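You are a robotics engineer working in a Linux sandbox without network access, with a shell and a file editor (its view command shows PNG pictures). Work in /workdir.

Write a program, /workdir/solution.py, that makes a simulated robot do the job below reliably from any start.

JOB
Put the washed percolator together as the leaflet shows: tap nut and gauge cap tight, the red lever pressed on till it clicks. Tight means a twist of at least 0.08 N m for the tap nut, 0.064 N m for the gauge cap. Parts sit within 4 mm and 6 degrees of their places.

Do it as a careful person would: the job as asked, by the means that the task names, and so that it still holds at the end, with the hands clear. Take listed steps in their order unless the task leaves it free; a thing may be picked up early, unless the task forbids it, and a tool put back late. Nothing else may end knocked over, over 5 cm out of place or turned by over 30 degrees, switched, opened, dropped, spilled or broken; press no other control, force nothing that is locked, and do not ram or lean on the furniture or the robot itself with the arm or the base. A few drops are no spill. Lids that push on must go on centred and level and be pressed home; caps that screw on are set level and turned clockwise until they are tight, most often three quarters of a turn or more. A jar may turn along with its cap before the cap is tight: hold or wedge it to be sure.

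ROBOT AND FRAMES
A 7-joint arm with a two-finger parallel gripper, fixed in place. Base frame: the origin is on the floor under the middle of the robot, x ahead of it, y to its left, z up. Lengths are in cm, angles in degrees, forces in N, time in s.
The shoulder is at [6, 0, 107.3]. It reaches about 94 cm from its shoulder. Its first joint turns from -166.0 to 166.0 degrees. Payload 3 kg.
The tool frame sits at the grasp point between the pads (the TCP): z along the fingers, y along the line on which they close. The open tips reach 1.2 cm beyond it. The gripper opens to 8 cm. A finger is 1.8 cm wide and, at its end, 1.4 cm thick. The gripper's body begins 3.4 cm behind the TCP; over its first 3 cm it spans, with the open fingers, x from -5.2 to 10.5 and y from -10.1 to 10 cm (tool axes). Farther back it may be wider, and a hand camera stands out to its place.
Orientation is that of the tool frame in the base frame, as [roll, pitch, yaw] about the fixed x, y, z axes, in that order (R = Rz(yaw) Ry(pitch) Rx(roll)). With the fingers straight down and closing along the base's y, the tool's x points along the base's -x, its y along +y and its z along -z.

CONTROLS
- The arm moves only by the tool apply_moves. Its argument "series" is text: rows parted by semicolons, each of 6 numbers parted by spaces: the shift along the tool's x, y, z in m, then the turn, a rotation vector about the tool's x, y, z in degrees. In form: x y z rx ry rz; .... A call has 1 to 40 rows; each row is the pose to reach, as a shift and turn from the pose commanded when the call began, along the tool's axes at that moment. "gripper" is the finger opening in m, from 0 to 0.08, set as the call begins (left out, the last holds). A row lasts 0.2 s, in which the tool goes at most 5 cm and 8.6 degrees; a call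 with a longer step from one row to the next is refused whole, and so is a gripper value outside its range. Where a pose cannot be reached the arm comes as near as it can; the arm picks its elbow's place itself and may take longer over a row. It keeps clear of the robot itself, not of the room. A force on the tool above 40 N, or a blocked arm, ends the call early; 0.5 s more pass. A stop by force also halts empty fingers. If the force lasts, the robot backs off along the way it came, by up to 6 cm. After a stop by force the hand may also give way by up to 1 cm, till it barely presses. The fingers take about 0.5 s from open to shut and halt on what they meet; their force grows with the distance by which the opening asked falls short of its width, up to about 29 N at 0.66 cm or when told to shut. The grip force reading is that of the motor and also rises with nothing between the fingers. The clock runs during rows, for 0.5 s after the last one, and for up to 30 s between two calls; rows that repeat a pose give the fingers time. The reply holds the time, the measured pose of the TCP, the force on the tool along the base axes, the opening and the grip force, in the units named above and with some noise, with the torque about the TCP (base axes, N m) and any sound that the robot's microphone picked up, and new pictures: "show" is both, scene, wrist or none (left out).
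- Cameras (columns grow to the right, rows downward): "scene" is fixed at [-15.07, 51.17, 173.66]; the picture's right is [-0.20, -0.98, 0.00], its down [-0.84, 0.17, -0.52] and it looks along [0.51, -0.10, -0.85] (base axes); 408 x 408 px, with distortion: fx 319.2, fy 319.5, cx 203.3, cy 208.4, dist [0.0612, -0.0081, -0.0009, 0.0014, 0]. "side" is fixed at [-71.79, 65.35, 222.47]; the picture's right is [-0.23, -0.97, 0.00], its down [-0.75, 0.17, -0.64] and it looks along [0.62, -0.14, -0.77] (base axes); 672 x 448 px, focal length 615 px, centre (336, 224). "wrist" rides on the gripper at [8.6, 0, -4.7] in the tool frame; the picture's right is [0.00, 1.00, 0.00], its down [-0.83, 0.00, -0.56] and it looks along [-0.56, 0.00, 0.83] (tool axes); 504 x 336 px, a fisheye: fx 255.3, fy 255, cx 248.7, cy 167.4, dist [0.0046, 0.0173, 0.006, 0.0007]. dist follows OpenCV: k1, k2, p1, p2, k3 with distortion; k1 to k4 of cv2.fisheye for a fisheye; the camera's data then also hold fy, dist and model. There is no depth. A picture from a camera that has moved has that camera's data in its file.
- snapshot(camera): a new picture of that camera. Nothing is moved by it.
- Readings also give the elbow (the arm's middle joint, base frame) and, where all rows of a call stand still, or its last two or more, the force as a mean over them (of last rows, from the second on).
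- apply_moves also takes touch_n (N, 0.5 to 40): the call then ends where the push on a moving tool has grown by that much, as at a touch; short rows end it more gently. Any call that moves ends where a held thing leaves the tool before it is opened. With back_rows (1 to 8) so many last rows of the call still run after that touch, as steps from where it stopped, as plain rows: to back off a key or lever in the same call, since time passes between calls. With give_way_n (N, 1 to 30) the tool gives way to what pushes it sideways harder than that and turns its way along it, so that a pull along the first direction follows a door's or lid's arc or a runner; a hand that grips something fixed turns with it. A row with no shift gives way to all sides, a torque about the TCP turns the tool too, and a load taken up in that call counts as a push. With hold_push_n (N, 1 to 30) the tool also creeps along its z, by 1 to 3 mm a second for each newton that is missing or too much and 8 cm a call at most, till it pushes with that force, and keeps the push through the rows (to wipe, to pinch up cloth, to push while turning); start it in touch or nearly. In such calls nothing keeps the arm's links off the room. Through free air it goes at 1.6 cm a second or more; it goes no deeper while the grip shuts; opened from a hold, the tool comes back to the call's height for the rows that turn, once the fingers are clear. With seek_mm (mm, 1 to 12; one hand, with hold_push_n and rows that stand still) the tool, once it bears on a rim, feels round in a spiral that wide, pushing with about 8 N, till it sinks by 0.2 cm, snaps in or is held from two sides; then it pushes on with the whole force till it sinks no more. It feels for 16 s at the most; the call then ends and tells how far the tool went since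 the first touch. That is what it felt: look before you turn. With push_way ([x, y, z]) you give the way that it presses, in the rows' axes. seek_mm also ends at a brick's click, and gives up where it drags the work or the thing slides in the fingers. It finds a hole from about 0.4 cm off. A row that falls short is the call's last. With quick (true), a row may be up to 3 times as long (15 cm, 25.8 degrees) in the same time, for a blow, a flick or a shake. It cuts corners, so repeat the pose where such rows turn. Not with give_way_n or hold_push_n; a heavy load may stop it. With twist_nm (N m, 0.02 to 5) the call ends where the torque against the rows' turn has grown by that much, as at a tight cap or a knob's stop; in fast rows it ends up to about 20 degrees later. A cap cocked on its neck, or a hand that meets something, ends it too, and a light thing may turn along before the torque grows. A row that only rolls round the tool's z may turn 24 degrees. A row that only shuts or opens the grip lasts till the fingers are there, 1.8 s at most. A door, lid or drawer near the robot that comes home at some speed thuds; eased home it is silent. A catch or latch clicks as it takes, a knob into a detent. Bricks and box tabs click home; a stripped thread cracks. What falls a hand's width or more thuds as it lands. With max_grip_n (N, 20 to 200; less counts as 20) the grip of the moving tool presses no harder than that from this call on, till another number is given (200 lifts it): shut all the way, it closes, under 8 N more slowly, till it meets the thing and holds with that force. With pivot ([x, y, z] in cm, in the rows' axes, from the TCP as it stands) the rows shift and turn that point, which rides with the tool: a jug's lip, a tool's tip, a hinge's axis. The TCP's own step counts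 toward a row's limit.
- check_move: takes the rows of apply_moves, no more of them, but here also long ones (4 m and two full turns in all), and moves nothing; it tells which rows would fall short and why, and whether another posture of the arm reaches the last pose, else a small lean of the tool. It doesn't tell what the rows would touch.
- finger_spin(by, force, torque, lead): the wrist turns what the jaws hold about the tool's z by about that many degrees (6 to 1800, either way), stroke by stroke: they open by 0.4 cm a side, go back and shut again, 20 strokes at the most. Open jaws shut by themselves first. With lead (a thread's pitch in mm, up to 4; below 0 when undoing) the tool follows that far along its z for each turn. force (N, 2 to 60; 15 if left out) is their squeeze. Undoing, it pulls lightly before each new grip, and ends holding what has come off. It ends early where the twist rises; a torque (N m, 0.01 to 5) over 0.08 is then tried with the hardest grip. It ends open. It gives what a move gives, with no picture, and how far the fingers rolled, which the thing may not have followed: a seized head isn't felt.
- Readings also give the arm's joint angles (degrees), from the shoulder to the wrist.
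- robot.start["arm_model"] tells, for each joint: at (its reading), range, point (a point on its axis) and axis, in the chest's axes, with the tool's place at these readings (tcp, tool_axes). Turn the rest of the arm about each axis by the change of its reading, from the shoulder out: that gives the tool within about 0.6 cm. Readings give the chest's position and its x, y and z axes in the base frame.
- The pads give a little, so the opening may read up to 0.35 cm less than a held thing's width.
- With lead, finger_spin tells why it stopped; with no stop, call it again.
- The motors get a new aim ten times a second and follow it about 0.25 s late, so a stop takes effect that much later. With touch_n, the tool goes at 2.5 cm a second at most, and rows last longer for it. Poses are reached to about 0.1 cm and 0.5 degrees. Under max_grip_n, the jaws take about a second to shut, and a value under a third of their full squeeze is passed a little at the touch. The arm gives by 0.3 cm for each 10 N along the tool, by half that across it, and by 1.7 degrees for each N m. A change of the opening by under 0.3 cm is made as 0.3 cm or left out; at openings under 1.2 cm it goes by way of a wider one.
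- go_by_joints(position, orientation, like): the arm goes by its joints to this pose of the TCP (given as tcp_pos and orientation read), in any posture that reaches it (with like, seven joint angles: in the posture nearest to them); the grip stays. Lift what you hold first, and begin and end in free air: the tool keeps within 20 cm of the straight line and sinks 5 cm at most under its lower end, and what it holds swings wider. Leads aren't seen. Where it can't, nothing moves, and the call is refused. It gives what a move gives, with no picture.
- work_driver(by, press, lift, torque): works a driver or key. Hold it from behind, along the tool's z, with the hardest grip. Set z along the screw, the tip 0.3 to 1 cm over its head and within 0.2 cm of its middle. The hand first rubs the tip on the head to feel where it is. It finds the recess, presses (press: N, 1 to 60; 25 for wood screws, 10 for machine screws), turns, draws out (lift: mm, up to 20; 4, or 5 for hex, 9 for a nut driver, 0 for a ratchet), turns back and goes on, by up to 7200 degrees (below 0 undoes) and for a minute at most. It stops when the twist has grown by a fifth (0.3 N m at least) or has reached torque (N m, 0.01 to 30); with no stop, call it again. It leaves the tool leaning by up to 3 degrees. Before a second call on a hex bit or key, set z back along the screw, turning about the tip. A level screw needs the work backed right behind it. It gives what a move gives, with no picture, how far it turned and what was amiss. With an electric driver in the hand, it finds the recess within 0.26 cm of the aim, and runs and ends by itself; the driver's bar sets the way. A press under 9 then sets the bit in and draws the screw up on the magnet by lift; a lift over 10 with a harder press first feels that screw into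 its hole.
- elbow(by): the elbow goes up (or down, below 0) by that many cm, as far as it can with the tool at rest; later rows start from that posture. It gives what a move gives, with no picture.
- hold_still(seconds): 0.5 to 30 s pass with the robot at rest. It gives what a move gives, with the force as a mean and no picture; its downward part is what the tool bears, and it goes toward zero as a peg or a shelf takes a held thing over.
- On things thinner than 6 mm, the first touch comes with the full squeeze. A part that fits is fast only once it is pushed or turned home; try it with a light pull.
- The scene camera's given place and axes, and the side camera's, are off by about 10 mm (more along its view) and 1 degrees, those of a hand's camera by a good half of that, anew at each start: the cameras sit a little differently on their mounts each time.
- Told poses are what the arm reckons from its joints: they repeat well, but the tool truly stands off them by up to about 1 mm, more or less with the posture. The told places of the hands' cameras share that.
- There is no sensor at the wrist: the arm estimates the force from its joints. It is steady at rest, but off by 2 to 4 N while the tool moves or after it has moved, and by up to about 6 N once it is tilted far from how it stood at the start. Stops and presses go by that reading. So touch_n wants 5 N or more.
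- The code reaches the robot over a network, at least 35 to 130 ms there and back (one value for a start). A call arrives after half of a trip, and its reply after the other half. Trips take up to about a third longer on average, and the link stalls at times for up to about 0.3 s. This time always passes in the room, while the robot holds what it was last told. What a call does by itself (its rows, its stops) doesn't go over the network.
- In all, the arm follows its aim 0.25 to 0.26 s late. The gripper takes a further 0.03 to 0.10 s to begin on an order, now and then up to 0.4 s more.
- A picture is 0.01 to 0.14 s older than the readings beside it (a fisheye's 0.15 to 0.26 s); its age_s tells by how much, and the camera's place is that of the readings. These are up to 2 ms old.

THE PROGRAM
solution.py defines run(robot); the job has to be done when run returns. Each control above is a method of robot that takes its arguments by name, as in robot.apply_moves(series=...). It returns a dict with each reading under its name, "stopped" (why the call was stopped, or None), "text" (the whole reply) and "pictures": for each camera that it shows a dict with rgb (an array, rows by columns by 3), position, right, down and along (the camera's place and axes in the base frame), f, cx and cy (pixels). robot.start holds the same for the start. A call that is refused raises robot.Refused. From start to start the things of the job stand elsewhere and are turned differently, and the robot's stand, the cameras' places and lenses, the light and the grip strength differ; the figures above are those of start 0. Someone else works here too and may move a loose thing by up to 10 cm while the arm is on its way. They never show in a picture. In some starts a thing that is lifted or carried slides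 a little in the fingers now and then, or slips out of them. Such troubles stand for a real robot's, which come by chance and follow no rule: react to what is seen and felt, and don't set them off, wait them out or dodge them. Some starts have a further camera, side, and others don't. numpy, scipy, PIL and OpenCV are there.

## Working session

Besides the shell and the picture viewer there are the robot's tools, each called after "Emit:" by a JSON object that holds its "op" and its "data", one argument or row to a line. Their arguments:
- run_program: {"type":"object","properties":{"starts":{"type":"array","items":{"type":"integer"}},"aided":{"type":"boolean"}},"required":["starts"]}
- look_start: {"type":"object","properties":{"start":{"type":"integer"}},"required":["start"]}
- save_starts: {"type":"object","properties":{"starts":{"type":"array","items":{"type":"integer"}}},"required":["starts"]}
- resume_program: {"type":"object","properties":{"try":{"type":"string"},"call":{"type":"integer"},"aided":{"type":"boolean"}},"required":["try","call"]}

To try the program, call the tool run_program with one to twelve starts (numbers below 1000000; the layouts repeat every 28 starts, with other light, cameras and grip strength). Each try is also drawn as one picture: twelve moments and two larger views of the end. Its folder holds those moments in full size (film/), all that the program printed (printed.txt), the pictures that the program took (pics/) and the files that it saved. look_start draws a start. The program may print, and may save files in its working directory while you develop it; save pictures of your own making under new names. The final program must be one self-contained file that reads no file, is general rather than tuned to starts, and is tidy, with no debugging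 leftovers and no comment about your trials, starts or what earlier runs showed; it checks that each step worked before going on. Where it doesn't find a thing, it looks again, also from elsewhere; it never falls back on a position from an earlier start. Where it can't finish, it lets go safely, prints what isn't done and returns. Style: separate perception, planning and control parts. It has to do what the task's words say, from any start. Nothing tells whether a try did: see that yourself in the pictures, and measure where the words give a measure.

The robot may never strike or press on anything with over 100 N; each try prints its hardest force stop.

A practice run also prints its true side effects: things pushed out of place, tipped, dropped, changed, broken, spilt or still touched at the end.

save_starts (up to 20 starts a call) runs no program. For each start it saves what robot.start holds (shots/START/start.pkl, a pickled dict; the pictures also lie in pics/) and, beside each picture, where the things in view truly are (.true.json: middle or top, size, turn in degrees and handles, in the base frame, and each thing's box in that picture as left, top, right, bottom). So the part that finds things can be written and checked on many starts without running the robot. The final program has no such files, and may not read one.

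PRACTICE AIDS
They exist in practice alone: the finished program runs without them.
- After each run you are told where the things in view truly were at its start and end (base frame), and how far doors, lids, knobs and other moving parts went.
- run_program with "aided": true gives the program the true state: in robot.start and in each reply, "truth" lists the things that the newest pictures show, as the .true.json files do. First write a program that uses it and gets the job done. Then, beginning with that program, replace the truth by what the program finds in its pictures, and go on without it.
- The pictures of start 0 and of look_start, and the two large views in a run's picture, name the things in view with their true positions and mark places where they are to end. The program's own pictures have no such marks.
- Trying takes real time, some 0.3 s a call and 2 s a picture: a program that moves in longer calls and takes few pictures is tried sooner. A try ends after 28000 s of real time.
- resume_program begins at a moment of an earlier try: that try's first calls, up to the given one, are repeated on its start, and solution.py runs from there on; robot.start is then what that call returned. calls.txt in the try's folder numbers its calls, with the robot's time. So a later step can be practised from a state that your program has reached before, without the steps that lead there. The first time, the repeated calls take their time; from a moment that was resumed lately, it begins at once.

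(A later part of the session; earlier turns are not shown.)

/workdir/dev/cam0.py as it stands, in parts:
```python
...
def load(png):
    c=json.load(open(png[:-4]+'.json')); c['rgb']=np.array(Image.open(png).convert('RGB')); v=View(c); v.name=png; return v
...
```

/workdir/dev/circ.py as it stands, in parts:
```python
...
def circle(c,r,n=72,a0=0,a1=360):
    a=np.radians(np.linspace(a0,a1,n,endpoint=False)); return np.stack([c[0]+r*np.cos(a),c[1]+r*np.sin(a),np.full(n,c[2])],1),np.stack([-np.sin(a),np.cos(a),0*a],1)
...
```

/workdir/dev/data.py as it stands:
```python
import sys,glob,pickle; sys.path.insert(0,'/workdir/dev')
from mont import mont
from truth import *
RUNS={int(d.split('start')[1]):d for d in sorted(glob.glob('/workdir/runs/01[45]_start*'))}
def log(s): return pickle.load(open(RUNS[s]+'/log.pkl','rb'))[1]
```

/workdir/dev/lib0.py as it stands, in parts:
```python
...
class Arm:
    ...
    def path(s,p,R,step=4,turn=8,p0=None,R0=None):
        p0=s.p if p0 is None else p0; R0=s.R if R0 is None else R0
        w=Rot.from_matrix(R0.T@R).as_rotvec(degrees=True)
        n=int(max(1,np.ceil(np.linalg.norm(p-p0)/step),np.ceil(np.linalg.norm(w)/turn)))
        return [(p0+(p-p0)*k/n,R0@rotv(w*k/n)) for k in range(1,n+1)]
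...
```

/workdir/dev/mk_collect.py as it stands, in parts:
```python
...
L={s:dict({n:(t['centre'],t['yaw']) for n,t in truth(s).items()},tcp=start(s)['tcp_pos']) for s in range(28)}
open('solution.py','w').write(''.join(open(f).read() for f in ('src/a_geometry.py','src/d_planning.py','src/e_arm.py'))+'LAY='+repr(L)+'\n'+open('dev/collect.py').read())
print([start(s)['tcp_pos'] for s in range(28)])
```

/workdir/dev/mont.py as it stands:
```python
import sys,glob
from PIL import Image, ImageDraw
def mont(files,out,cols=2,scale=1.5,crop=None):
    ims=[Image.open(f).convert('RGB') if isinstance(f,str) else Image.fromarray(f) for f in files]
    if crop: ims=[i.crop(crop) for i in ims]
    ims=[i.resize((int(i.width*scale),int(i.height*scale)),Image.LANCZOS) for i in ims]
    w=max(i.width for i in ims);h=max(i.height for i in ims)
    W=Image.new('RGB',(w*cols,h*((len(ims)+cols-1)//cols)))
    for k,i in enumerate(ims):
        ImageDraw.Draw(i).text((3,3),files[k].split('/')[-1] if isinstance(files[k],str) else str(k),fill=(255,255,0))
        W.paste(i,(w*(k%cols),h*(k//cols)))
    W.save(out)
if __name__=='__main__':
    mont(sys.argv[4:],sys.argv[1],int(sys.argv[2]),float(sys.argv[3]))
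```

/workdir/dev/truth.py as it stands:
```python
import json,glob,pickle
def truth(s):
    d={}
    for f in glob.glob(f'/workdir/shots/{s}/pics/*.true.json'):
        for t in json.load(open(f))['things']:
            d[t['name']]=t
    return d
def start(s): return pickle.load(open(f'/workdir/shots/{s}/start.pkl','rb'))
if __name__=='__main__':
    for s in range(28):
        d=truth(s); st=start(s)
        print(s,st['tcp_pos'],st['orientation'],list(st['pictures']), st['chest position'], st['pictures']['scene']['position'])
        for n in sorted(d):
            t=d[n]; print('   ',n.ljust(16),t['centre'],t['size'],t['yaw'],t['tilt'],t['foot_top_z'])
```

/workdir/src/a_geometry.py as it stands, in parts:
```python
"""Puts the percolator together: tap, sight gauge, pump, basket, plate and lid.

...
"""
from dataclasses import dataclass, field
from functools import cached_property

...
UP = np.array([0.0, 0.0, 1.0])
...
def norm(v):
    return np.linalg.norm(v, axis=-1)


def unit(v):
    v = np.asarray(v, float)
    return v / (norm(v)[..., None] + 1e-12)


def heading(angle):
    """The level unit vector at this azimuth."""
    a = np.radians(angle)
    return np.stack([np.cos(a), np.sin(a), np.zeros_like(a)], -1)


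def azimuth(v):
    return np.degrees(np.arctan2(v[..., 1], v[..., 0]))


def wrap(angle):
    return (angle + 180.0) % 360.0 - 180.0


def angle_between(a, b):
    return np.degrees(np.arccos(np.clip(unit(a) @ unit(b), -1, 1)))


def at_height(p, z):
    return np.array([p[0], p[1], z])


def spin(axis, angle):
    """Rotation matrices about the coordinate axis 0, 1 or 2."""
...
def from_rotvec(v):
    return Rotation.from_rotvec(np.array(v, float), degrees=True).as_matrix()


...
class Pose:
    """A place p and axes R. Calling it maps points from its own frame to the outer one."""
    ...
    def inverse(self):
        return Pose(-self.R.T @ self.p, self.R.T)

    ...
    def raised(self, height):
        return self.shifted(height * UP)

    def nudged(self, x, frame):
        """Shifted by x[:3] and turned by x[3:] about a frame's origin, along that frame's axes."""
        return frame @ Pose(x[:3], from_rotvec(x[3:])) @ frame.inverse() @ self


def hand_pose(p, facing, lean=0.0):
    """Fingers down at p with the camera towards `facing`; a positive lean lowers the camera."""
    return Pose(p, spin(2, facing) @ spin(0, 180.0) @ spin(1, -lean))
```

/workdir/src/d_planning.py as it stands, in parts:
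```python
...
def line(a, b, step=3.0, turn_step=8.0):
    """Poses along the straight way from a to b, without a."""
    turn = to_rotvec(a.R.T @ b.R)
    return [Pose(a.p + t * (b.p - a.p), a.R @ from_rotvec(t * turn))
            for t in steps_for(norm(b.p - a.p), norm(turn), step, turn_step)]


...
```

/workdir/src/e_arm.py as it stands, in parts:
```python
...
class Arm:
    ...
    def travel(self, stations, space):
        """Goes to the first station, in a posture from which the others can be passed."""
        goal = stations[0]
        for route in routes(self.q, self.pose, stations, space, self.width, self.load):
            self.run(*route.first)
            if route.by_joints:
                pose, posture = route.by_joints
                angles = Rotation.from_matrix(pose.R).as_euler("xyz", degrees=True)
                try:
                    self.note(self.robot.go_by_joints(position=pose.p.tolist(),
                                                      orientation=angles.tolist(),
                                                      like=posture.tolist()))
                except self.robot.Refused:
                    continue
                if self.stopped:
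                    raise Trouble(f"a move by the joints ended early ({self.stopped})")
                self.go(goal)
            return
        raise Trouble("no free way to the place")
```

View /workdir/view/a.png

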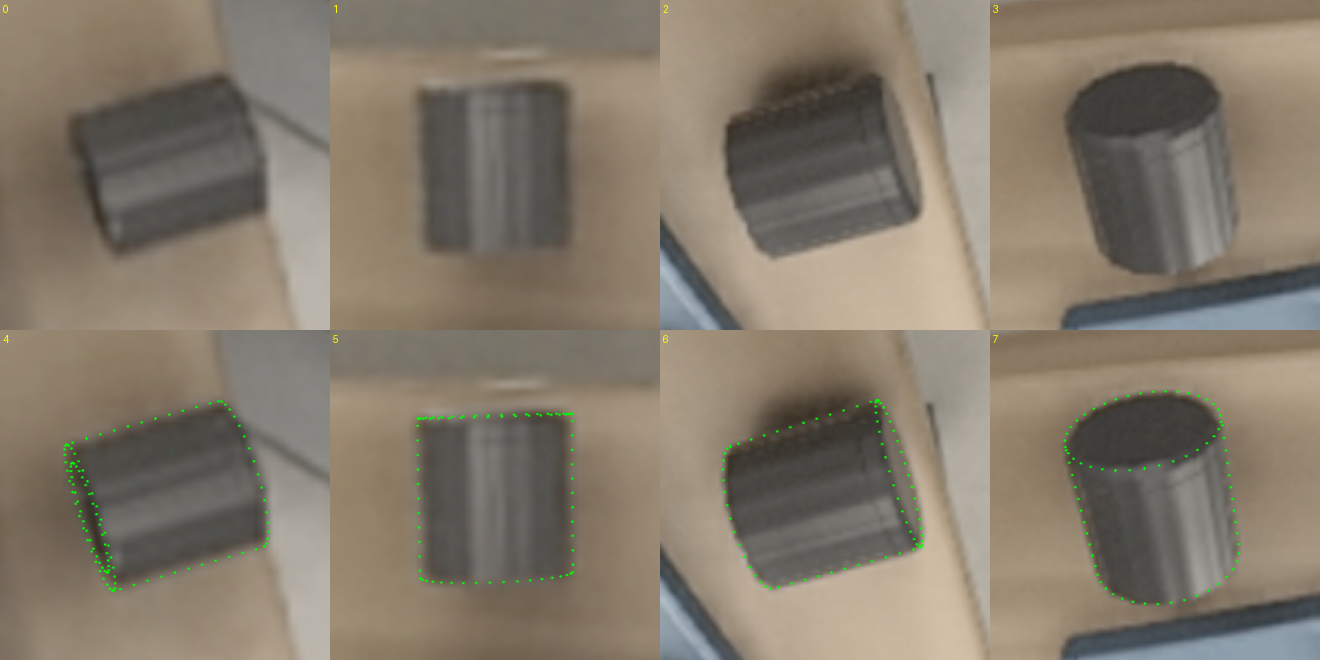

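```bash
cd /workdir; mkdir -p dev/old; cp -r src dev/old/src1
python3 - <<'E'
s=open('src/a_geometry.py').read()
s=s.replace("from dataclasses import dataclass, field\n","from copy import copy\nfrom dataclasses import dataclass\n")
s=s.replace('''def hand_pose(p, facing, lean=0.0):''','''def grid(centre, reach, step, levels=(0.0,)):
    """Spots within a level distance of the centre, at these heights above it."""
    ticks = np.arange(-int(reach / step), int(reach / step) + 1) * step
    offsets = np.stack(np.meshgrid(ticks, ticks, levels), -1).reshape(-1, 3)
    return centre + offsets[norm(offsets[:, :2]) <= reach + 1e-6]


def level_distance(a, b):
    return norm((a - b)[..., :2])


def hand_pose(p, facing, lean=0.0):''')
s=s.rstrip()+'''


def facing_of(hand):
    return azimuth(hand.R[:, 1]) + 90


'''
open('src/a_geometry.py','w').write(s)
E
cat > src/b_shapes.py <<'E'
# ======================================================================================
# The shapes of the things
# ======================================================================================

EDGE = np.dtype([("point", float, 3), ("along", float, 3), ("faces", float, (2, 3)),
                 ("crease", bool), ("body", bool), ("ridge", bool), ("sunk", float)])


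class Shape:
    """Convex bodies, each given by the planes of its faces, and points along visible edges."""

    def __init__(self, bodies=(), edges=()):
        self.bodies, self.edges = list(bodies), np.array(edges if len(edges) else [], EDGE)

    def __add__(self, other):
        return Shape(self.bodies + other.bodies, np.concatenate([self.edges, other.edges]))

    def moved(self, pose):
        edges, back = self.edges.copy(), pose.inverse().p
        edges["point"] = pose(edges["point"])
        edges["along"], edges["faces"] = edges["along"] @ pose.R.T, edges["faces"] @ pose.R.T
        return Shape([np.column_stack([planes[:, :3] @ pose.R.T, planes[:, 3] + planes[:, :3] @ back])
                      for planes in self.bodies], edges)

    def around(self, point, reach):
        """The same bodies with only the edges near an upright line."""
        return Shape(self.bodies, self.edges[level_distance(self.edges["point"], point) < reach])

    def entry(self, eye, rays):
        """How far from the eye each ray enters a body; infinite where it passes them all."""
        nearest = np.full(rays.shape[:-1], np.inf)
        for planes in self.bodies:
            slope = rays @ planes[:, :3].T + 1e-12
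            reach = -(planes[:, :3] @ eye + planes[:, 3]) / slope
            first, last = np.where(slope < 0, reach, 0).max(-1), np.where(slope > 0, reach, np.inf).min(-1)
            nearest = np.where(first < last - 0.02, np.minimum(first, nearest), nearest)
        return nearest

    def outline(self, eye):
        """The edge points that an eye at this place sees."""
        edges = self.edges
        front = np.einsum("nkj,nj->nk", edges["faces"], eye - edges["point"]) > 0
        edges = edges[(front.sum(1) == 1) | (edges["crease"] & front.any(1))]
        rays = edges["point"] + edges["sunk"][:, None] * edges["faces"][:, 0] - eye
        return edges[self.entry(eye, unit(rays)) > norm(rays) - 0.12]


def hull(corners):
    body = ConvexHull(corners)
    normals, edges = body.equations[:, :3], []
    for i, neighbours in enumerate(body.neighbors):
        for j in neighbours[neighbours > i]:
            bend = normals[i] @ normals[j]
            if bend < 0.9999:
                a, b = body.points[np.intersect1d(body.simplices[i], body.simplices[j])]
                count = int(norm(b - a) / 0.3) + 1
                edges += [(a + (k + 0.5) / count * (b - a), unit(b - a), normals[[i, j]],
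                           bend < 0.7, True, False, 0) for k in range(count)]
    return Shape([np.unique(body.equations.round(5), axis=0)], edges)


def spokes(radius):
    count = int(28 + 6 * radius)
    return heading(np.arange(count) * 360 / count)


def turned(*profile):
    """A convex body of revolution through (height, radius) pairs."""
    around = spokes(max(radius for _, radius in profile))
    return hull(np.concatenate([radius * around + z * UP for z, radius in profile]))


def drum(bottom, top, radius):
    return turned((bottom, radius), (top, radius))


def box(xs, ys, zs, bevel=0.0):
    corners = np.array([[x, y, z] for x in xs for y in ys for z in zs], float)
    inward = bevel * np.sign(corners.mean(0) - corners)
    return hull(np.concatenate([corners + inward * cut for cut in 1 - np.eye(3)]))


def ring(z, radius, side=1, ridge=False, sunk=0.0):
    """A hole's edge or a thin bright ridge on an upper (side 1) or lower (-1) face at height z."""
    return Shape(edges=[(radius * spoke + (z - side * sunk) * UP, np.cross(UP, spoke), [side * UP] * 2,
                         True, False, ridge, sunk) for spoke in spokes(radius)])


# The pot's frame stands on the table under its middle, with x towards the tap.
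TABLE_Z, TRAY_FLOOR, TRAY_LIP, RIM_Z, TAP_Z = 74.0, 0.8, 1.1, 24.6, 12.2
TAP, GAUGE = 17.47 * heading(0), 13.5 * heading(45)
POT_WALL = Shape([box((9.75, 10.0), (-1.8, 1.8), (0, RIM_Z - 0.2)).moved(Pose(R=spin(2, turn))).bodies[0]
                  for turn in range(0, 360, 20)])
POT_RIM = ring(RIM_Z - 0.07, 9.83, ridge=True)
POT_FITTINGS = (POT_WALL + (drum(8.9, TAP_Z, 1.59) + ring(TAP_Z, 1.09, sunk=0.25)).moved(Pose(TAP))
                + (drum(22.3, RIM_Z, 1.04) + ring(RIM_Z, 0.64, sunk=0.16)).moved(Pose(GAUGE)))
POT = POT_FITTINGS + POT_RIM + ring(9.3, 2.82, ridge=True)

# Colours, as ranges of warmth (red over blue, %), greenness (%) and brightness.
PALE, DARK = ((-5, 3), (-2, 2), (70, 999)), ((-18, 4), (-4, 1), (0, 120))
RED, SKY = ((5, 99), (-99, -15), (40, 999)), ((-19, -9), (2, 8), (70, 999))
TRAY_BLUE = ((-20, -8), (-4, 0), (75, 999))


@dataclass(eq=False)
class Part:
    """A loose part. Its frame is at its foot, with z along its axis as it is fitted."""
    name: str
    shape: Shape
    tint: tuple
    bulk: tuple           # (bottom, top, radius) of the drums that cover it
    side: int             # of the pot where it is looked for first: 1 left, -1 right
    site: np.ndarray      # its axis in the pot's frame when it is fitted
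    heights: tuple        # of its foot: as it enters, when it is let go or worked, and when home
    grip_z: float         # where the fingers take it,
    width: float          # how wide it is there,
    max_lean: float = 0   # and how far they may lean from its axis while it is fitted
    max_drop: float = 0   # how much higher it may be let go where the hand has no room
    lying: tuple = ()     # (tilt, roll) in which it rests when it doesn't stand
    round: bool = True

    @property
    def length(self):
        return max(top for _, top, _ in self.bulk)

    @property
    def radius(self):
        return max(radius for _, _, radius in self.bulk)

    @property
    def middle(self):
        return UP * self.length / 2

    def lowest(self, pose):
        return pose(self.shape.edges["point"])[:, 2].min()

    def resting(self, R):
        """From the spot of a surface under its middle to its foot, as it rests with axes R."""
        return at_height(-R @ self.middle, -self.lowest(Pose(R=R)))


AXIS = np.zeros(3)
PLUNGER = Part("tap plunger", turned((0, 0.78), (0.35, 1.0), (2.05, 1.0)) + drum(2.05, 4.88, 0.5),
               PALE, ((0, 2.05, 1.0), (2.05, 4.88, 0.5)), 1, TAP, (TAP_Z, 9.9, 9.4),
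               grip_z=4.2, width=1.0, max_lean=45, max_drop=1.2, lying=((90, 0),))
NUT = Part("tap nut", drum(0, 1.83, 2.05) + ring(1.83, 0.53) + ring(0, 1.65, -1),
           DARK, ((0, 1.83, 2.05),), 1, TAP, (14.3, 11.8, 11.2), grip_z=1.6, width=4.15)
LEVER = Part("tap lever", drum(0, 1.77, 1.04) + box((-0.48, 0.48), (-0.95, 0.95), (1.5, 4.58), 0.17)
             + ring(0, 0.62, -1), RED, ((0, 4.58, 1.05),), 1, TAP, (14.3, 13.6, 13.0),
             grip_z=3.5, width=1.9, lying=((91, 90), (100, 0), (76, 90)), round=False)
TUBE = Part("sight tube", drum(0, 16.6, 0.61), SKY, ((0, 16.6, 0.61),), -1, GAUGE, (RIM_Z, 10.2, 9.0),
            grip_z=16.0, width=1.2, max_lean=45, lying=((90, 0),))
CAP = Part("gauge cap", drum(0, 3.02, 1.47) + ring(0, 1.1, -1), DARK, ((0, 3.02, 1.5),), 1, GAUGE,
           (25.8, 24.2, 23.7), grip_z=2.4, width=3.0, lying=((90, 0),))
STEM = Part("pump stem", drum(0, 0.9, 2.22) + drum(0.9, 15.15, 0.49) + drum(7.0, 7.15, 1.32), PALE,
            ((0, 0.9, 2.22), (0.9, 15.15, 0.5), (6.8, 7.15, 1.32)), -1, AXIS, (9.3, 8.1, 8.0),
            grip_z=14.4, width=1.0, max_lean=30, max_drop=0.6, lying=((97, 0),))
BASKET = Part("filter basket", drum(0, 5, 7) + ring(5, 0.9, sunk=0.1) + ring(5, 0.52, sunk=0.1), PALE,
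              ((0, 5, 7),), -1, AXIS, (23.15, 16.8, 15.15), grip_z=4.8, width=1.8, max_lean=15, max_drop=1.8)
PLATE = Part("spreader plate", drum(0, 0.35, 7.19) + drum(0.35, 2.03, 1.08) + ring(2.03, 0.52), PALE,
             ((0, 0.35, 7.19), (0.35, 2.03, 1.08)), -1, AXIS, (23.15, 20.2, 20.1),
             grip_z=1.8, width=2.15, max_lean=10, max_drop=1.2)
LID = Part("percolator lid", drum(0, 1.2, 9.4) + turned((1.2, 10.3), (2.7, 2)) + drum(3.6, 5.06, 1.66), PALE,
           ((0, 1.6, 10.3), (1.6, 2.7, 7), (2.7, 5.06, 1.66)), 1, AXIS, (RIM_Z, 23.4, 23.4),
           grip_z=4.3, width=3.3)
PARTS = (PLUNGER, NUT, LEVER, TUBE, CAP, STEM, BASKET, PLATE, LID)


E
cat > src/c_vision.py <<'E'
# ======================================================================================
# Perception: pictures of the hand camera, and shapes found in them
# ======================================================================================

DIRECTIONS = 8
CLOSE_IN = (4, 2.5, 1.5, 1.5)


def hand_shape(opening):
    gap, shape = opening / 2, box((-3.2, 3.2), (-10.2, 10.2), (-10, -3.4))
    for s in (1, -1):
        shape += box((-0.9, 0.9), (s * gap, s * (gap + 1.4)), (-1.0, 1.2))
        shape += box((-1.05, 1.05), (s * (gap + 0.3), s * (gap + 2.7)), (-3.6, -1.0))
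    return shape


@dataclass
class Calibration:
    """From the camera's told pose to its true one, and gains that take out its colour cast."""
    correction: Pose = Pose()
    gains: tuple = (1.0, 1.0, 1.0)


class View:
    """A fisheye picture, the camera's pose, and how far it sees past what stands in its way."""

    def __init__(self, picture, hand, opening, calibration):
        axes = np.array([picture[key] for key in ("right", "down", "along")]).T
        self.told = Pose(picture["position"], Rotation.from_matrix(axes).as_matrix())
        self.hand, self.camera = hand, self.told @ calibration.correction
        self.focal = np.array([picture["f"], picture.get("fy", picture["f"])])
        self.centre = np.array([picture["cx"], picture["cy"]])
        self.bends = np.array([*picture["dist"][3::-1], 1.0])
        self.rgb = cv2.GaussianBlur((picture["rgb"] * np.array(calibration.gains)).astype(np.float32),
                                    (0, 0), 0.6)
        self.depth = self.depth_to(hand_shape(opening).moved(hand))

    def depth_to(self, shape):
        height, width = self.rgb.shape[:2]
        pixels = np.stack(np.meshgrid(np.arange(1, width + 1, 3), np.arange(1, height + 1, 3)), -1)
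        return ndimage.minimum_filter(shape.entry(self.camera.p, self.rays(pixels)), 3, mode="constant")

    def past(self, shape):
        """The same view with a further shape in its way."""
        view = copy(self)
        view.depth = np.minimum(self.depth, self.depth_to(shape))
        return view

    @cached_property
    def edge_maps(self):
        """For each direction, how clear an edge across it lies at or next to each pixel."""
        image = cv2.GaussianBlur(self.rgb, (0, 0), 0.6)
        light = cv2.GaussianBlur(image.mean(2), (0, 0), 2) + 30
        du, dv = (cv2.Sobel(image, -1, k, 1 - k, scale=1 / 8) for k in (1, 0))
        ways = heading(np.arange(DIRECTIONS) * 180 / DIRECTIONS).astype(np.float32)
        slopes = np.array([norm(du * c + dv * s) / light for c, s, _ in ways])
        across = np.maximum(slopes - np.roll(slopes, DIRECTIONS // 2, 0) - 0.015, 0)
        return np.array([cv2.GaussianBlur(x / (x + 0.05), (0, 0), 0.8) for x in across])

    @cached_property
    def colours(self):
        red, green, blue = np.moveaxis(self.rgb, 2, 0)
        total = (red + green + blue + 15) / 100
        return np.stack([(red - blue) / total, (2 * green - red - blue) / total, self.rgb.max(2)], -1)

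    def shows(self, tint, pixels):
        """How well the colour at these pixels fits a tint (0 to 1)."""
        colours, (low, high) = self.colours[self.cells(pixels)], np.transpose(tint)
        return np.clip(1 - (np.maximum(low - colours, colours - high) / [5, 4, 30]).max(-1), 0, 1)

    def lens(self, points):
        """Pixels of points that are given in the camera's frame."""
        off = np.hypot(points[..., 0], points[..., 1]) + 1e-9
        angle = np.minimum(np.arctan2(off, points[..., 2]), 1.5)
        scale = angle * np.polyval(self.bends, angle ** 2) / off
        return points[..., :2] * scale[..., None] * self.focal + self.centre

    def rays(self, pixels):
        m = (pixels - self.centre) / self.focal
        angle = bent = norm(m) + 1e-9
        for _ in range(8):
            angle = bent / np.polyval(self.bends, angle ** 2)
        local = np.concatenate([m * (np.sin(angle) / bent)[..., None], np.cos(angle)[..., None]], -1)
        return local @ self.camera.R.T

    def cells(self, pixels):
        height, width = self.rgb.shape[:2]
        cells = np.clip(np.rint(pixels), 0, [width - 1, height - 1]).astype(int)
        return cells[..., 1], cells[..., 0]

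    def sees(self, points, pose=None):
        """Pixels of points (base frame, or a pose's in the camera's), and if nothing hides them."""
        points = (pose or self.camera.inverse())(points)
        pixels = self.lens(points)
        row, column = self.cells(pixels)
        return pixels, norm(points) < self.depth[row // 3, column // 3]

    def outline(self, shape, pose):
        """A shape's edges at a pose in the camera's frame, and their outward pixel normals."""
        edges = shape.outline(pose.inverse().p)
        pixels = self.lens(pose(edges["point"]))
        along = unit(self.lens(pose(edges["point"] + 0.01 * edges["along"])) - pixels)
        out = self.lens(pose(edges["point"] + 0.01 * edges["faces"].sum(1))) - pixels
        normals = along[:, ::-1] * [1, -1]
        return edges, normals * np.where((normals * out).sum(1) < 0, -1, 1)[:, None]

    def match(self, shape, pose, reach):
        """Looks for a shape's edges up to `reach` pixels from where they should be.

        Returns the edge points in sight, the pixels found, their normals and weights.
        """
        edges, normals = self.outline(shape, pose)
        pixels, seen = self.sees(edges["point"], pose)
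        edges, normals, pixels = edges[seen], normals[seen], pixels[seen]
        if not len(edges):
            return edges, pixels, normals, np.zeros(0)
        steps = np.arange(-reach - 1.75, reach + 1.8, 0.25)
        probes = (pixels[:, None] + normals[:, None] * steps[:, None]).astype(np.float32)
        colour = cv2.remap(self.rgb, probes, None, cv2.INTER_CUBIC, borderMode=cv2.BORDER_REPLICATE)
        grey, steps = colour.mean(2), steps[7:-7]
        ridges = grey[:, 6:-6] - (grey[:, :-12] + grey[:, 12:]) / 2
        response = np.where(edges["ridge"][:, None], ridges, norm(colour[:, 8:-4] - colour[:, 4:-8]))
        response /= grey.mean(1)[:, None] + 30
        before, middle, after = response[:, :-2], response[:, 1:-1], response[:, 2:]
        peaks = np.where((middle >= before) & (middle > after), middle, 0)
        best = np.arange(len(edges)), (peaks * np.exp(-(steps / reach) ** 2 / 2)).argmax(1)
        bend = np.minimum(before - 2 * middle + after, -1e-9)[best]
        offset = steps[best[1]] + np.clip((before - after)[best] / bend, -1, 1) / 8
        return edges, pixels + normals * offset[:, None], normals, np.clip((peaks[best] - 0.02) / 0.06, 0, 1)

    def inside(self, tint, edges, pixels, normals):
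        """Weights that are low where the colour just inside a body's edge isn't its tint."""
        if tint is None:
            return 1.0
        return np.where(edges["body"], 0.2 + 0.8 * self.shows(tint, pixels - 2 * normals), 1)


def fit_edges(shape, views, relative, spread, reaches):
    """Finds the values x, each within about its spread of 0, at which a shape fits the views.

    relative(x, view) is the shape's pose in the camera's frame.
    """
    x, prior = np.zeros(len(spread)), np.diag((2.0 / np.array(spread)) ** 2)
    for reach in reaches:
        matches = [view.match(shape, relative(x, view), reach) for view in views]

        def misfit(x):
            return np.concatenate([((view.lens(relative(x, view)(edges["point"])) - pixels) * normals).sum(1)
                                   for view, (edges, pixels, normals, _) in zip(views, matches)])

        error, weight = misfit(x), np.concatenate([match[3] for match in matches])
        J = np.stack([misfit(x + d) - error for d in np.eye(len(x)) / 100], 1) * 100
        step = np.zeros(len(x))
        for _ in range(5):
            trusted = J.T * weight / (1 + ((error + J @ step) * 3 / reach) ** 2)
            step = -np.linalg.solve(trusted @ J + prior, trusted @ error + prior @ x)
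        x = x + step
    return x


def refine(shape, pose, views, spread, frame, reaches=CLOSE_IN):
    """The pose, shifted and turned in a frame by about the spread at most, that fits best."""
    x = fit_edges(shape, views, lambda x, view: view.camera.inverse() @ pose.nudged(x, frame),
                  spread, reaches)
    return pose.nudged(x, frame)


def agreement(shape, pose, views, tint=None, least=0.5):
    """The share of a shape's outline, of which `least` should be in sight, that the views show."""
    found = expected = 0
    for view in views:
        relative = view.camera.inverse() @ pose
        edges, pixels, normals, weight = view.match(shape, relative, 1.5)
        off = norm(view.lens(relative(edges["point"])) - pixels)
        found += (weight * view.inside(tint, edges, pixels, normals) / (1 + (off / 0.9) ** 4)).sum()
        expected += max(len(edges), least * len(shape.outline(relative.inverse().p)), 10)
    return found / expected


def scan(shape, R, spots, views, tint=None):
    """How well a shape with axes R matches the views at each of the spots (0 to 1)."""
    score, count, full = np.zeros((3, len(spots)))
    tiles = np.unique((spots - spots.min(0))[:, :2] // 6 @ [1, 1000], return_inverse=True)[1]
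    for view in views:
        for tile in range(tiles.max() + 1):
            here = tiles == tile
            edges, normals = view.outline(shape, view.camera.inverse() @ Pose(spots[here].mean(0), R))
            edges, normals = (x[::len(edges) // 60 + 1] for x in (edges, normals))
            pixels, seen = view.sees(spots[here, None] + edges["point"] @ R.T)
            ways = np.rint(azimuth(normals) * DIRECTIONS / 180).astype(int) % DIRECTIONS
            match = view.edge_maps[(ways, *view.cells(pixels))] * view.inside(tint, edges, pixels, normals)
            score[here] += (match * seen).sum(1)
            count[here] += seen.sum(1)
            full[here] += len(edges)
    return score / np.maximum(count, 0.7 * full + 1)


def tinted(spots, views, tint):
    """Whether each spot shows the tint in all views that see it, and in one at least."""
    seen, fits = [], []
    for view in views:
        pixels, visible = view.sees(spots)
        seen.append(visible)
        fits.append(~visible | (view.shows(tint, pixels) > 0.5))
    return np.any(seen, 0) & np.all(fits, 0)


def find_pot(view):
    """The pot's rough pose, from its rim, tap and gauge in one view from high up; or None."""
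    ahead = view.camera.p + 30 * view.camera.axis
    spots = grid(at_height(ahead, TABLE_Z), 38, 0.4, np.arange(-3.2, 3.3, 0.8))
    scores = scan(POT_RIM, np.eye(3), spots, [view])
    foot, turns = spots[scores.argmax()], spin(2, np.arange(0, 360, 2))
    fits = [scan(POT_FITTINGS, R, grid(foot, 0.5, 0.5), [view], DARK).max() for R in turns]
    return Pose(foot, turns[np.argmax(fits)]) if scores.max() > 0.48 else None


def calibrate(views, shape, pot):
    """The camera's calibration, the pot's pose and their quality, from views all round the pot."""
    def correction(x):
        return Pose(x[6:9], from_rotvec(x[9:]))

    x = fit_edges(shape, views, lambda x, view: (view.told @ correction(x)).inverse() @ pot.nudged(x[:6], pot),
                  (1, 1, 1, 0.01, 0.01, 3) + (0.7,) * 6, (14, 10, 7, 5, 3, 2, 1.5, 1.5))
    pot, views = pot.nudged(x[:6], pot), [copy(view) for view in views]
    for view in views:
        view.camera = view.told @ correction(x)
    steel = np.median(views[0].rgb[views[0].cells(views[0].sees(grid(pot(RIM_Z * UP), 8, 1))[0])], 0)
    return Calibration(correction(x), tuple(steel.mean() / steel)), pot, agreement(shape, pot, views)


@dataclass
class Sighting:
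    pose: Pose
    quality: float


def sight(part, pose, views, least=0.5):
    """Fits a part that rests about at this pose."""
    tilt = 1.5 if pose.tilt < 5 else 8
    spread = (0.4, 0.4, 0.4, tilt, tilt, 0.01 if part.round else 20)
    pose = refine(part.shape, pose, views, spread, Pose(pose(part.middle), pose.R))
    return Sighting(pose, agreement(part.shape, pose, views, part.tint, least))


def search(part, views, spots):
    """The best sightings of a part that stands or lies on one of the spots, best first."""
    standing = [spin(2, yaw) for yaw in ((0,) if part.round else range(0, 180, 30))]
    lying = [spin(2, yaw) @ spin(1, tilt) @ spin(2, roll)
             for tilt, roll in part.lying for yaw in np.arange(0, 360, min(20, 90 / part.length))]
    guesses = []
    for turns in filter(None, (standing, lying)):
        core = part.resting(turns[0]) + turns[0] @ part.middle
        likely = spots[tinted(spots + core, views, part.tint)] if part.radius < 3 else spots
        for R in turns if len(likely) else ():
            feet = likely + part.resting(R)
            scores = scan(part.shape, R, feet, views, part.tint)
            for _ in range(3 if len(turns) == 1 else 1):
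                best = scores.argmax()
                guesses.append(Sighting(Pose(feet[best], R), scores[best]))
                scores[norm(feet - feet[best]) < 1.5] = 0
    guesses.sort(key=lambda guess: -guess.quality)
    return sorted((sight(part, guess.pose, views) for guess in guesses[:10]), key=lambda s: -s.quality)


def hollowness(part, pose, z, view):
    """How much darker the middle of a part's end face at height z is than its border."""
    middle, border = (np.median(view.rgb[view.cells(view.sees(pose(z * UP + r * spokes(1)))[0])])
                      for r in (0.3 * part.radius, 0.87 * part.radius))
    return (border - middle) / (border + 10)


def tray_spots(views, centre, room):
    """Spots, well apart, on the floor of the blue tray that have this much free room around."""
    step = 0.5
    ticks = np.arange(-28, 28, step)
    spots = centre + np.stack(np.meshgrid(ticks, ticks, [0.0]), -1)[:, :, 0]
    free = ndimage.binary_closing(tinted(spots, views, TRAY_BLUE))
    clear, found = ndimage.distance_transform_edt(free) * step, []
    while clear.max() > room and len(found) < 8:
        found.append(spots[np.unravel_index(clear.argmax(), clear.shape)])
        clear[norm(spots - found[-1]) < 3] = 0
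    return found


E
cat > dev/v0.py <<'E'
import os; os.environ['OMP_NUM_THREADS']=os.environ['OPENBLAS_NUM_THREADS']='1'
import sys,time,pickle,glob; sys.path.insert(0,'/workdir/dev')
for f in sorted(glob.glob('/workdir/src/*.py')): exec(compile(open(f).read(),f,'exec'))
from data import *
np.set_printoptions(precision=2,suppress=True,linewidth=200)
def views(s,tags=None,cal=Calibration()):
    o=[]
    for tag,pic,tr,p,R,w in log(s):
        if tags and tag not in tags: continue
        v=View(pic,Pose(p,R),w,cal); v.tag=tag; v.truth={t['name']:t for t in tr}; v.raw=pic['rgb']; o.append(v)
    return o
def true_pot(s):
    P=truth(s)['percolator']; t=P['yaw']-90
    return Pose(at_height(np.array(P['centre'])-4.4*heading(t),74),spin(2,t))
def calibrated(s,tags=None):
    cp,cR,g,p,R=pickle.load(open('/workdir/dev/cal.pkl','rb'))[s]
    return views(s,tags,Calibration(Pose(cp,cR),g)),Pose(p,R)
def overlay(v,items,centre=None,half=None,size=300,gain=1.,mask=False):
    im=np.clip(v.rgb,0,255).astype(np.uint8)
    if mask: im[v.depth.repeat(3,0).repeat(3,1)[:336,:504]<50]//=2
    if centre is None: M=np.array([[size/336,0,0],[0,size/336,0.]]); dims=(int(size*1.5),size)
    else:
        q=v.camera.inverse()(centre); c=v.lens(q); k=size/(2*half*255/norm(q)); M=np.array([[k,0,size/2-k*c[0]],[0,k,size/2-k*c[1]]]); dims=(size,size)
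    im=cv2.warpAffine(im,M,dims,flags=cv2.INTER_CUBIC); im=(255*(im/255.)**(1/gain)).astype(np.uint8)
    for shape,pose in items:
        rel=v.camera.inverse()@pose; e=shape.outline(rel.inverse().p); px,seen=v.sees(e['point'],rel)
        for u,ok in zip(px@M[:,:2].T+M[:,2],seen):
            if abs(u).max()<1e4: cv2.circle(im,(int(u[0]*8),int(u[1]*8)),5,(0,255,0) if ok else (255,0,255),-1,cv2.LINE_AA,3)
    return im
def section(v,pose,rmax,z0,z1,px=60,gain=1.):
    s=unit(np.cross(pose.axis,v.camera.p-pose.p)); r=np.arange(-rmax,rmax,1/px); z=np.arange(z1,z0,-1/px)
    q=v.lens(v.camera.inverse()(pose.p+r[None,:,None]*s+z[:,None,None]*pose.axis)).astype(np.float32)
    im=cv2.remap(np.clip(v.rgb,0,255).astype(np.uint8),q,None,cv2.INTER_CUBIC); im=(255*(im/255.)**(1/gain)).astype(np.uint8)
    for k in range(int(np.ceil(z0)),int(z1)+1):
        y=int((z1-k)*px); cv2.putText(im,str(k),(0,y),0,.4,(255,255,0))
        for j in np.arange(-int(rmax),int(rmax)+.1,.5): cv2.circle(im,(int((j+rmax)*px),y),1,(0,255,0),-1)
    return im
E
cat > dev/p1.py <<'E'
exec(open('/workdir/dev/v0.py').read())
C={}; PP=pickle.load(open('dev/parts.pkl','rb'))
for s in sorted(RUNS):
    t0=time.time(); V=views(s,('survey','pot')); T=true_pot(s)
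    b=find_pot(V[0]); ys=np.arange(0,360,2.); sy=np.array([scan(POT_FITTINGS,spin(2,y),grid(b.p,.5,.5),V[:1],DARK).max() for y in ys]); y=ys[sy.argmax()]
    cal,p,q=calibrate(V,POT,b); C[s]=(cal.correction.p,cal.correction.R,cal.gains,p.p,p.R); pickle.dump(C,open('dev/cal.pkl','wb'))
    V,pot=calibrated(s); line=[]
    for part in PARTS:
        W=[v.past(POT.moved(pot)) for v in V if v.tag==part.name]; P=Pose(*PP[s,part.name])
        r=search(part,W,grid(at_height(P(part.middle)+[.33,.27,0],pot.p[2]),1.4,.2,(0,.8)))
        e=norm(r[0].pose(part.middle)-P(part.middle)); a=angle_between(r[0].pose.axis,P.axis)
        line.append('%s %.2f%s'%(part.name.split()[1][:3],r[0].quality,'' if e<.2 and a<5 else '!%.1f,%d'%(e,a)))
    print(s,'yaw %.2f %.2f q %.2f'%(sy.max(),sy[abs(wrap(ys-y))>12].max(),q),p.p-T.p,*line,len(tray_spots([v for v in V if v.tag=='left'],pot([8,-31,.8]),3)),'%.0fs'%(time.time()-t0),flush=True)
E
timeout 550 python3 dev/p1.py
```

```text
1 yaw 0.45 0.24 q 0.78 [ 0.01  0.01 -0.04] plu 0.85 nut 0.89 lev 0.79 tub 0.77 cap 0.83 ste 0.64 bas 0.76 pla 0.90 lid 0.88 4 8s
3 yaw 0.28 0.18 q 0.78 [-0.04  0.1  -0.04] plu 0.87 nut 0.83 lev 0.64!0.2,9 tub 0.67 cap 0.72 ste 0.71 bas 0.75 pla 0.90 lid 0.85 8 7s
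4 yaw 0.38 0.23 q 0.82 [-0.08  0.01  0.06] plu 0.89 nut 0.92 lev 0.72 tub 0.73 cap 0.85 ste 0.76 bas 0.74 pla 0.89 lid 0.81 8 7s
5 yaw 0.46 0.28 q 0.76 [-0.18 -0.02 -0.14] plu 0.80 nut 0.82 lev 0.58!0.2,7 tub 0.74 cap 0.76 ste 0.61 bas 0.69 pla 0.85 lid 0.86 8 7s
6 yaw 0.42 0.27 q 0.80 [-0.05  0.03 -0.08] plu 0.87 nut 0.89 lev 0.82 tub 0.69 cap 0.59 ste 0.74 bas 0.73 pla 0.77 lid 0.84 8 7s
9 yaw 0.50 0.32 q 0.80 [-0.12  0.12 -0.  ] plu 0.83 nut 0.77 lev 0.76 tub 0.74 cap 0.79 ste 0.78 bas 0.76 pla 0.89 lid 0.89 8 7s
10 yaw 0.37 0.27 q 0.75 [-0.11  0.02 -0.12] plu 0.84 nut 0.86 lev 0.68!0.1,7 tub 0.75 cap 0.77 ste 0.65 bas 0.69 pla 0.90 lid 0.81 8 7s
11 yaw 0.34 0.23 q 0.78 [-0.11 -0.02 -0.02] plu 0.86 nut 0.87 lev 0.60 tub 0.75 cap 0.81 ste 0.63 bas 0.72 pla 0.89 lid 0.83 7 7s
13 yaw 0.40 0.19 q 0.79 [-0.05 -0.07 -0.04] plu 0.82 nut 0.89 lev 0.65 tub 0.78 cap 0.76 ste 0.68 bas 0.67 pla 0.89 lid 0.85 8 7s
14 yaw 0.40 0.21 q 0.79 [-0.08  0.09 -0.06] plu 0.80 nut 0.84 lev 0.84 tub 0.75 cap 0.83 ste 0.76 bas 0.76 pla 0.88 lid 0.88 5 7s
16 yaw 0.45 0.21 q 0.79 [-0.1   0.03 -0.05] plu 0.74 nut 0.87 lev 0.76!0.2,8 tub 0.76 cap 0.83 ste 0.61 bas 0.68 pla 0.89 lid 0.85 7 7s
19 yaw 0.54 0.22 q 0.83 [-0.05  0.16 -0.01] plu 0.80 nut 0.82 lev 0.74 tub 0.79 cap 0.78 ste 0.70 bas 0.74 pla 0.93 lid 0.86 8 7s
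20 yaw 0.38 0.18 q 0.81 [-0.08 -0.05 -0.05] plu 0.88 nut 0.82 lev 0.72 tub 0.73 cap 0.87 ste 0.75 bas 0.73 pla 0.91 lid 0.85 7 7s
22 yaw 0.49 0.18 q 0.81 [-0.07 -0.11 -0.07] plu 0.89 nut 0.87 lev 0.80 tub 0.77 cap 0.84 ste 0.78 bas 0.74 pla 0.90 lid 0.86 7 7s
25 yaw 0.44 0.22 q 0.47 [-0.44  0.09  2.16] plu 0.50!2.1,0 nut 0.56!2.2,1 lev 0.56!1.4,0 tub 0.65!2.0,0 cap 0.54!2.2,0 ste 0.54!2.4,0 bas 0.54!2.1,0 pla 0.55!2.1,0 lid 0.53!2.2,0 5 7s
27 yaw 0.51 0.27 q 0.76 [-0.02 -0.03 -0.08] plu 0.82 nut 0.81 lev 0.61 tub 0.76 cap 0.76 ste 0.28!0.8,3 bas 0.73 pla 0.90 lid 0.85 8 7s
```

```bash
cd /workdir; python3 - <<'E'
s=open('src/c_vision.py').read()
s=s.replace("np.arange(-3.2, 3.3, 0.8)","np.arange(-1.6, 1.7, 0.8)").replace("(1, 1, 1, 0.01, 0.01, 3) + (0.7,) * 6, (14, 10, 7, 5, 3, 2, 1.5, 1.5))","(2, 2, 3, 0.01, 0.01, 3) + (0.7,) * 6, (22, 17, 13, 10, 7, 5, 3, 2, 1.5, 1.5))")
open('src/c_vision.py','w').write(s)
E
cat > dev/p2.py <<'E'
exec(open('/workdir/dev/v0.py').read())
C={}; PP=pickle.load(open('dev/parts.pkl','rb')); ims=[]; o=[]
for s in sorted(RUNS):
    V=views(s,('survey','pot')); b=find_pot(V[0]); cal,p,q=calibrate(V,POT,b); C[s]=(cal.correction.p,cal.correction.R,cal.gains,p.p,p.R)
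    o.append((s,round(q,2),[round(calibrate(V,POT,b.raised(dz))[2],2) for dz in (-2,2)]))
print(o); pickle.dump(C,open('dev/cal.pkl','wb'))
for s in (3,5,10,11,13,27):
    V,pot=calibrated(s,('tap lever',)); P=Pose(*PP[s,'tap lever']); r=search(LEVER,V,grid(at_height(P(LEVER.middle),pot.p[2]),1.4,.2,(0,.8)))[0]
    print(s,r.quality,r.pose.tilt,LEVER.lowest(r.pose)-pot.p[2])
    ims+=[overlay(v,[(LEVER.shape,r.pose)],r.pose(LEVER.middle),3.2,330,1.2) for v in V]
mont(ims,'view/a.png',4,1)
E
timeout 550 python3 dev/p2.py
```

```text
[(1, np.float64(0.79), [np.float64(0.79), np.float64(0.78)]), (3, np.float64(0.78), [np.float64(0.78), np.float64(0.78)]), (4, np.float64(0.82), [np.float64(0.82), np.float64(0.82)]), (5, np.float64(0.75), [np.float64(0.75), np.float64(0.75)]), (6, np.float64(0.8), [np.float64(0.8), np.float64(0.8)]), (9, np.float64(0.81), [np.float64(0.8), np.float64(0.81)]), (10, np.float64(0.74), [np.float64(0.75), np.float64(0.74)]), (11, np.float64(0.79), [np.float64(0.78), np.float64(0.78)]), (13, np.float64(0.79), [np.float64(0.79), np.float64(0.79)]), (14, np.float64(0.79), [np.float64(0.79), np.float64(0.79)]), (16, np.float64(0.79), [np.float64(0.79), np.float64(0.8)]), (19, np.float64(0.83), [np.float64(0.83), np.float64(0.83)]), (20, np.float64(0.81), [np.float64(0.81), np.float64(0.8)]), (22, np.float64(0.81), [np.float64(0.81), np.float64(0.81)]), (25, np.float64(0.82), [np.float64(0.82), np.float64(0.48)]), (27, np.float64(0.76), [np.float64(0.76), np.float64(0.76)])]
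3 0.6488956356990416 98.9938618056197 0.028387404789953052
5 0.5356852498426479 78.11376978016006 0.8094338621550179
10 0.7407580039690227 86.34763178421605 0.6613599343953638
11 0.6061465102540369 93.9661088757394 0.7087719246949149
13 0.6473941569139205 73.11863993079417 0.05812300426225647
27 0.616040021692993 90.07802022472991 0.9042851584297864
```

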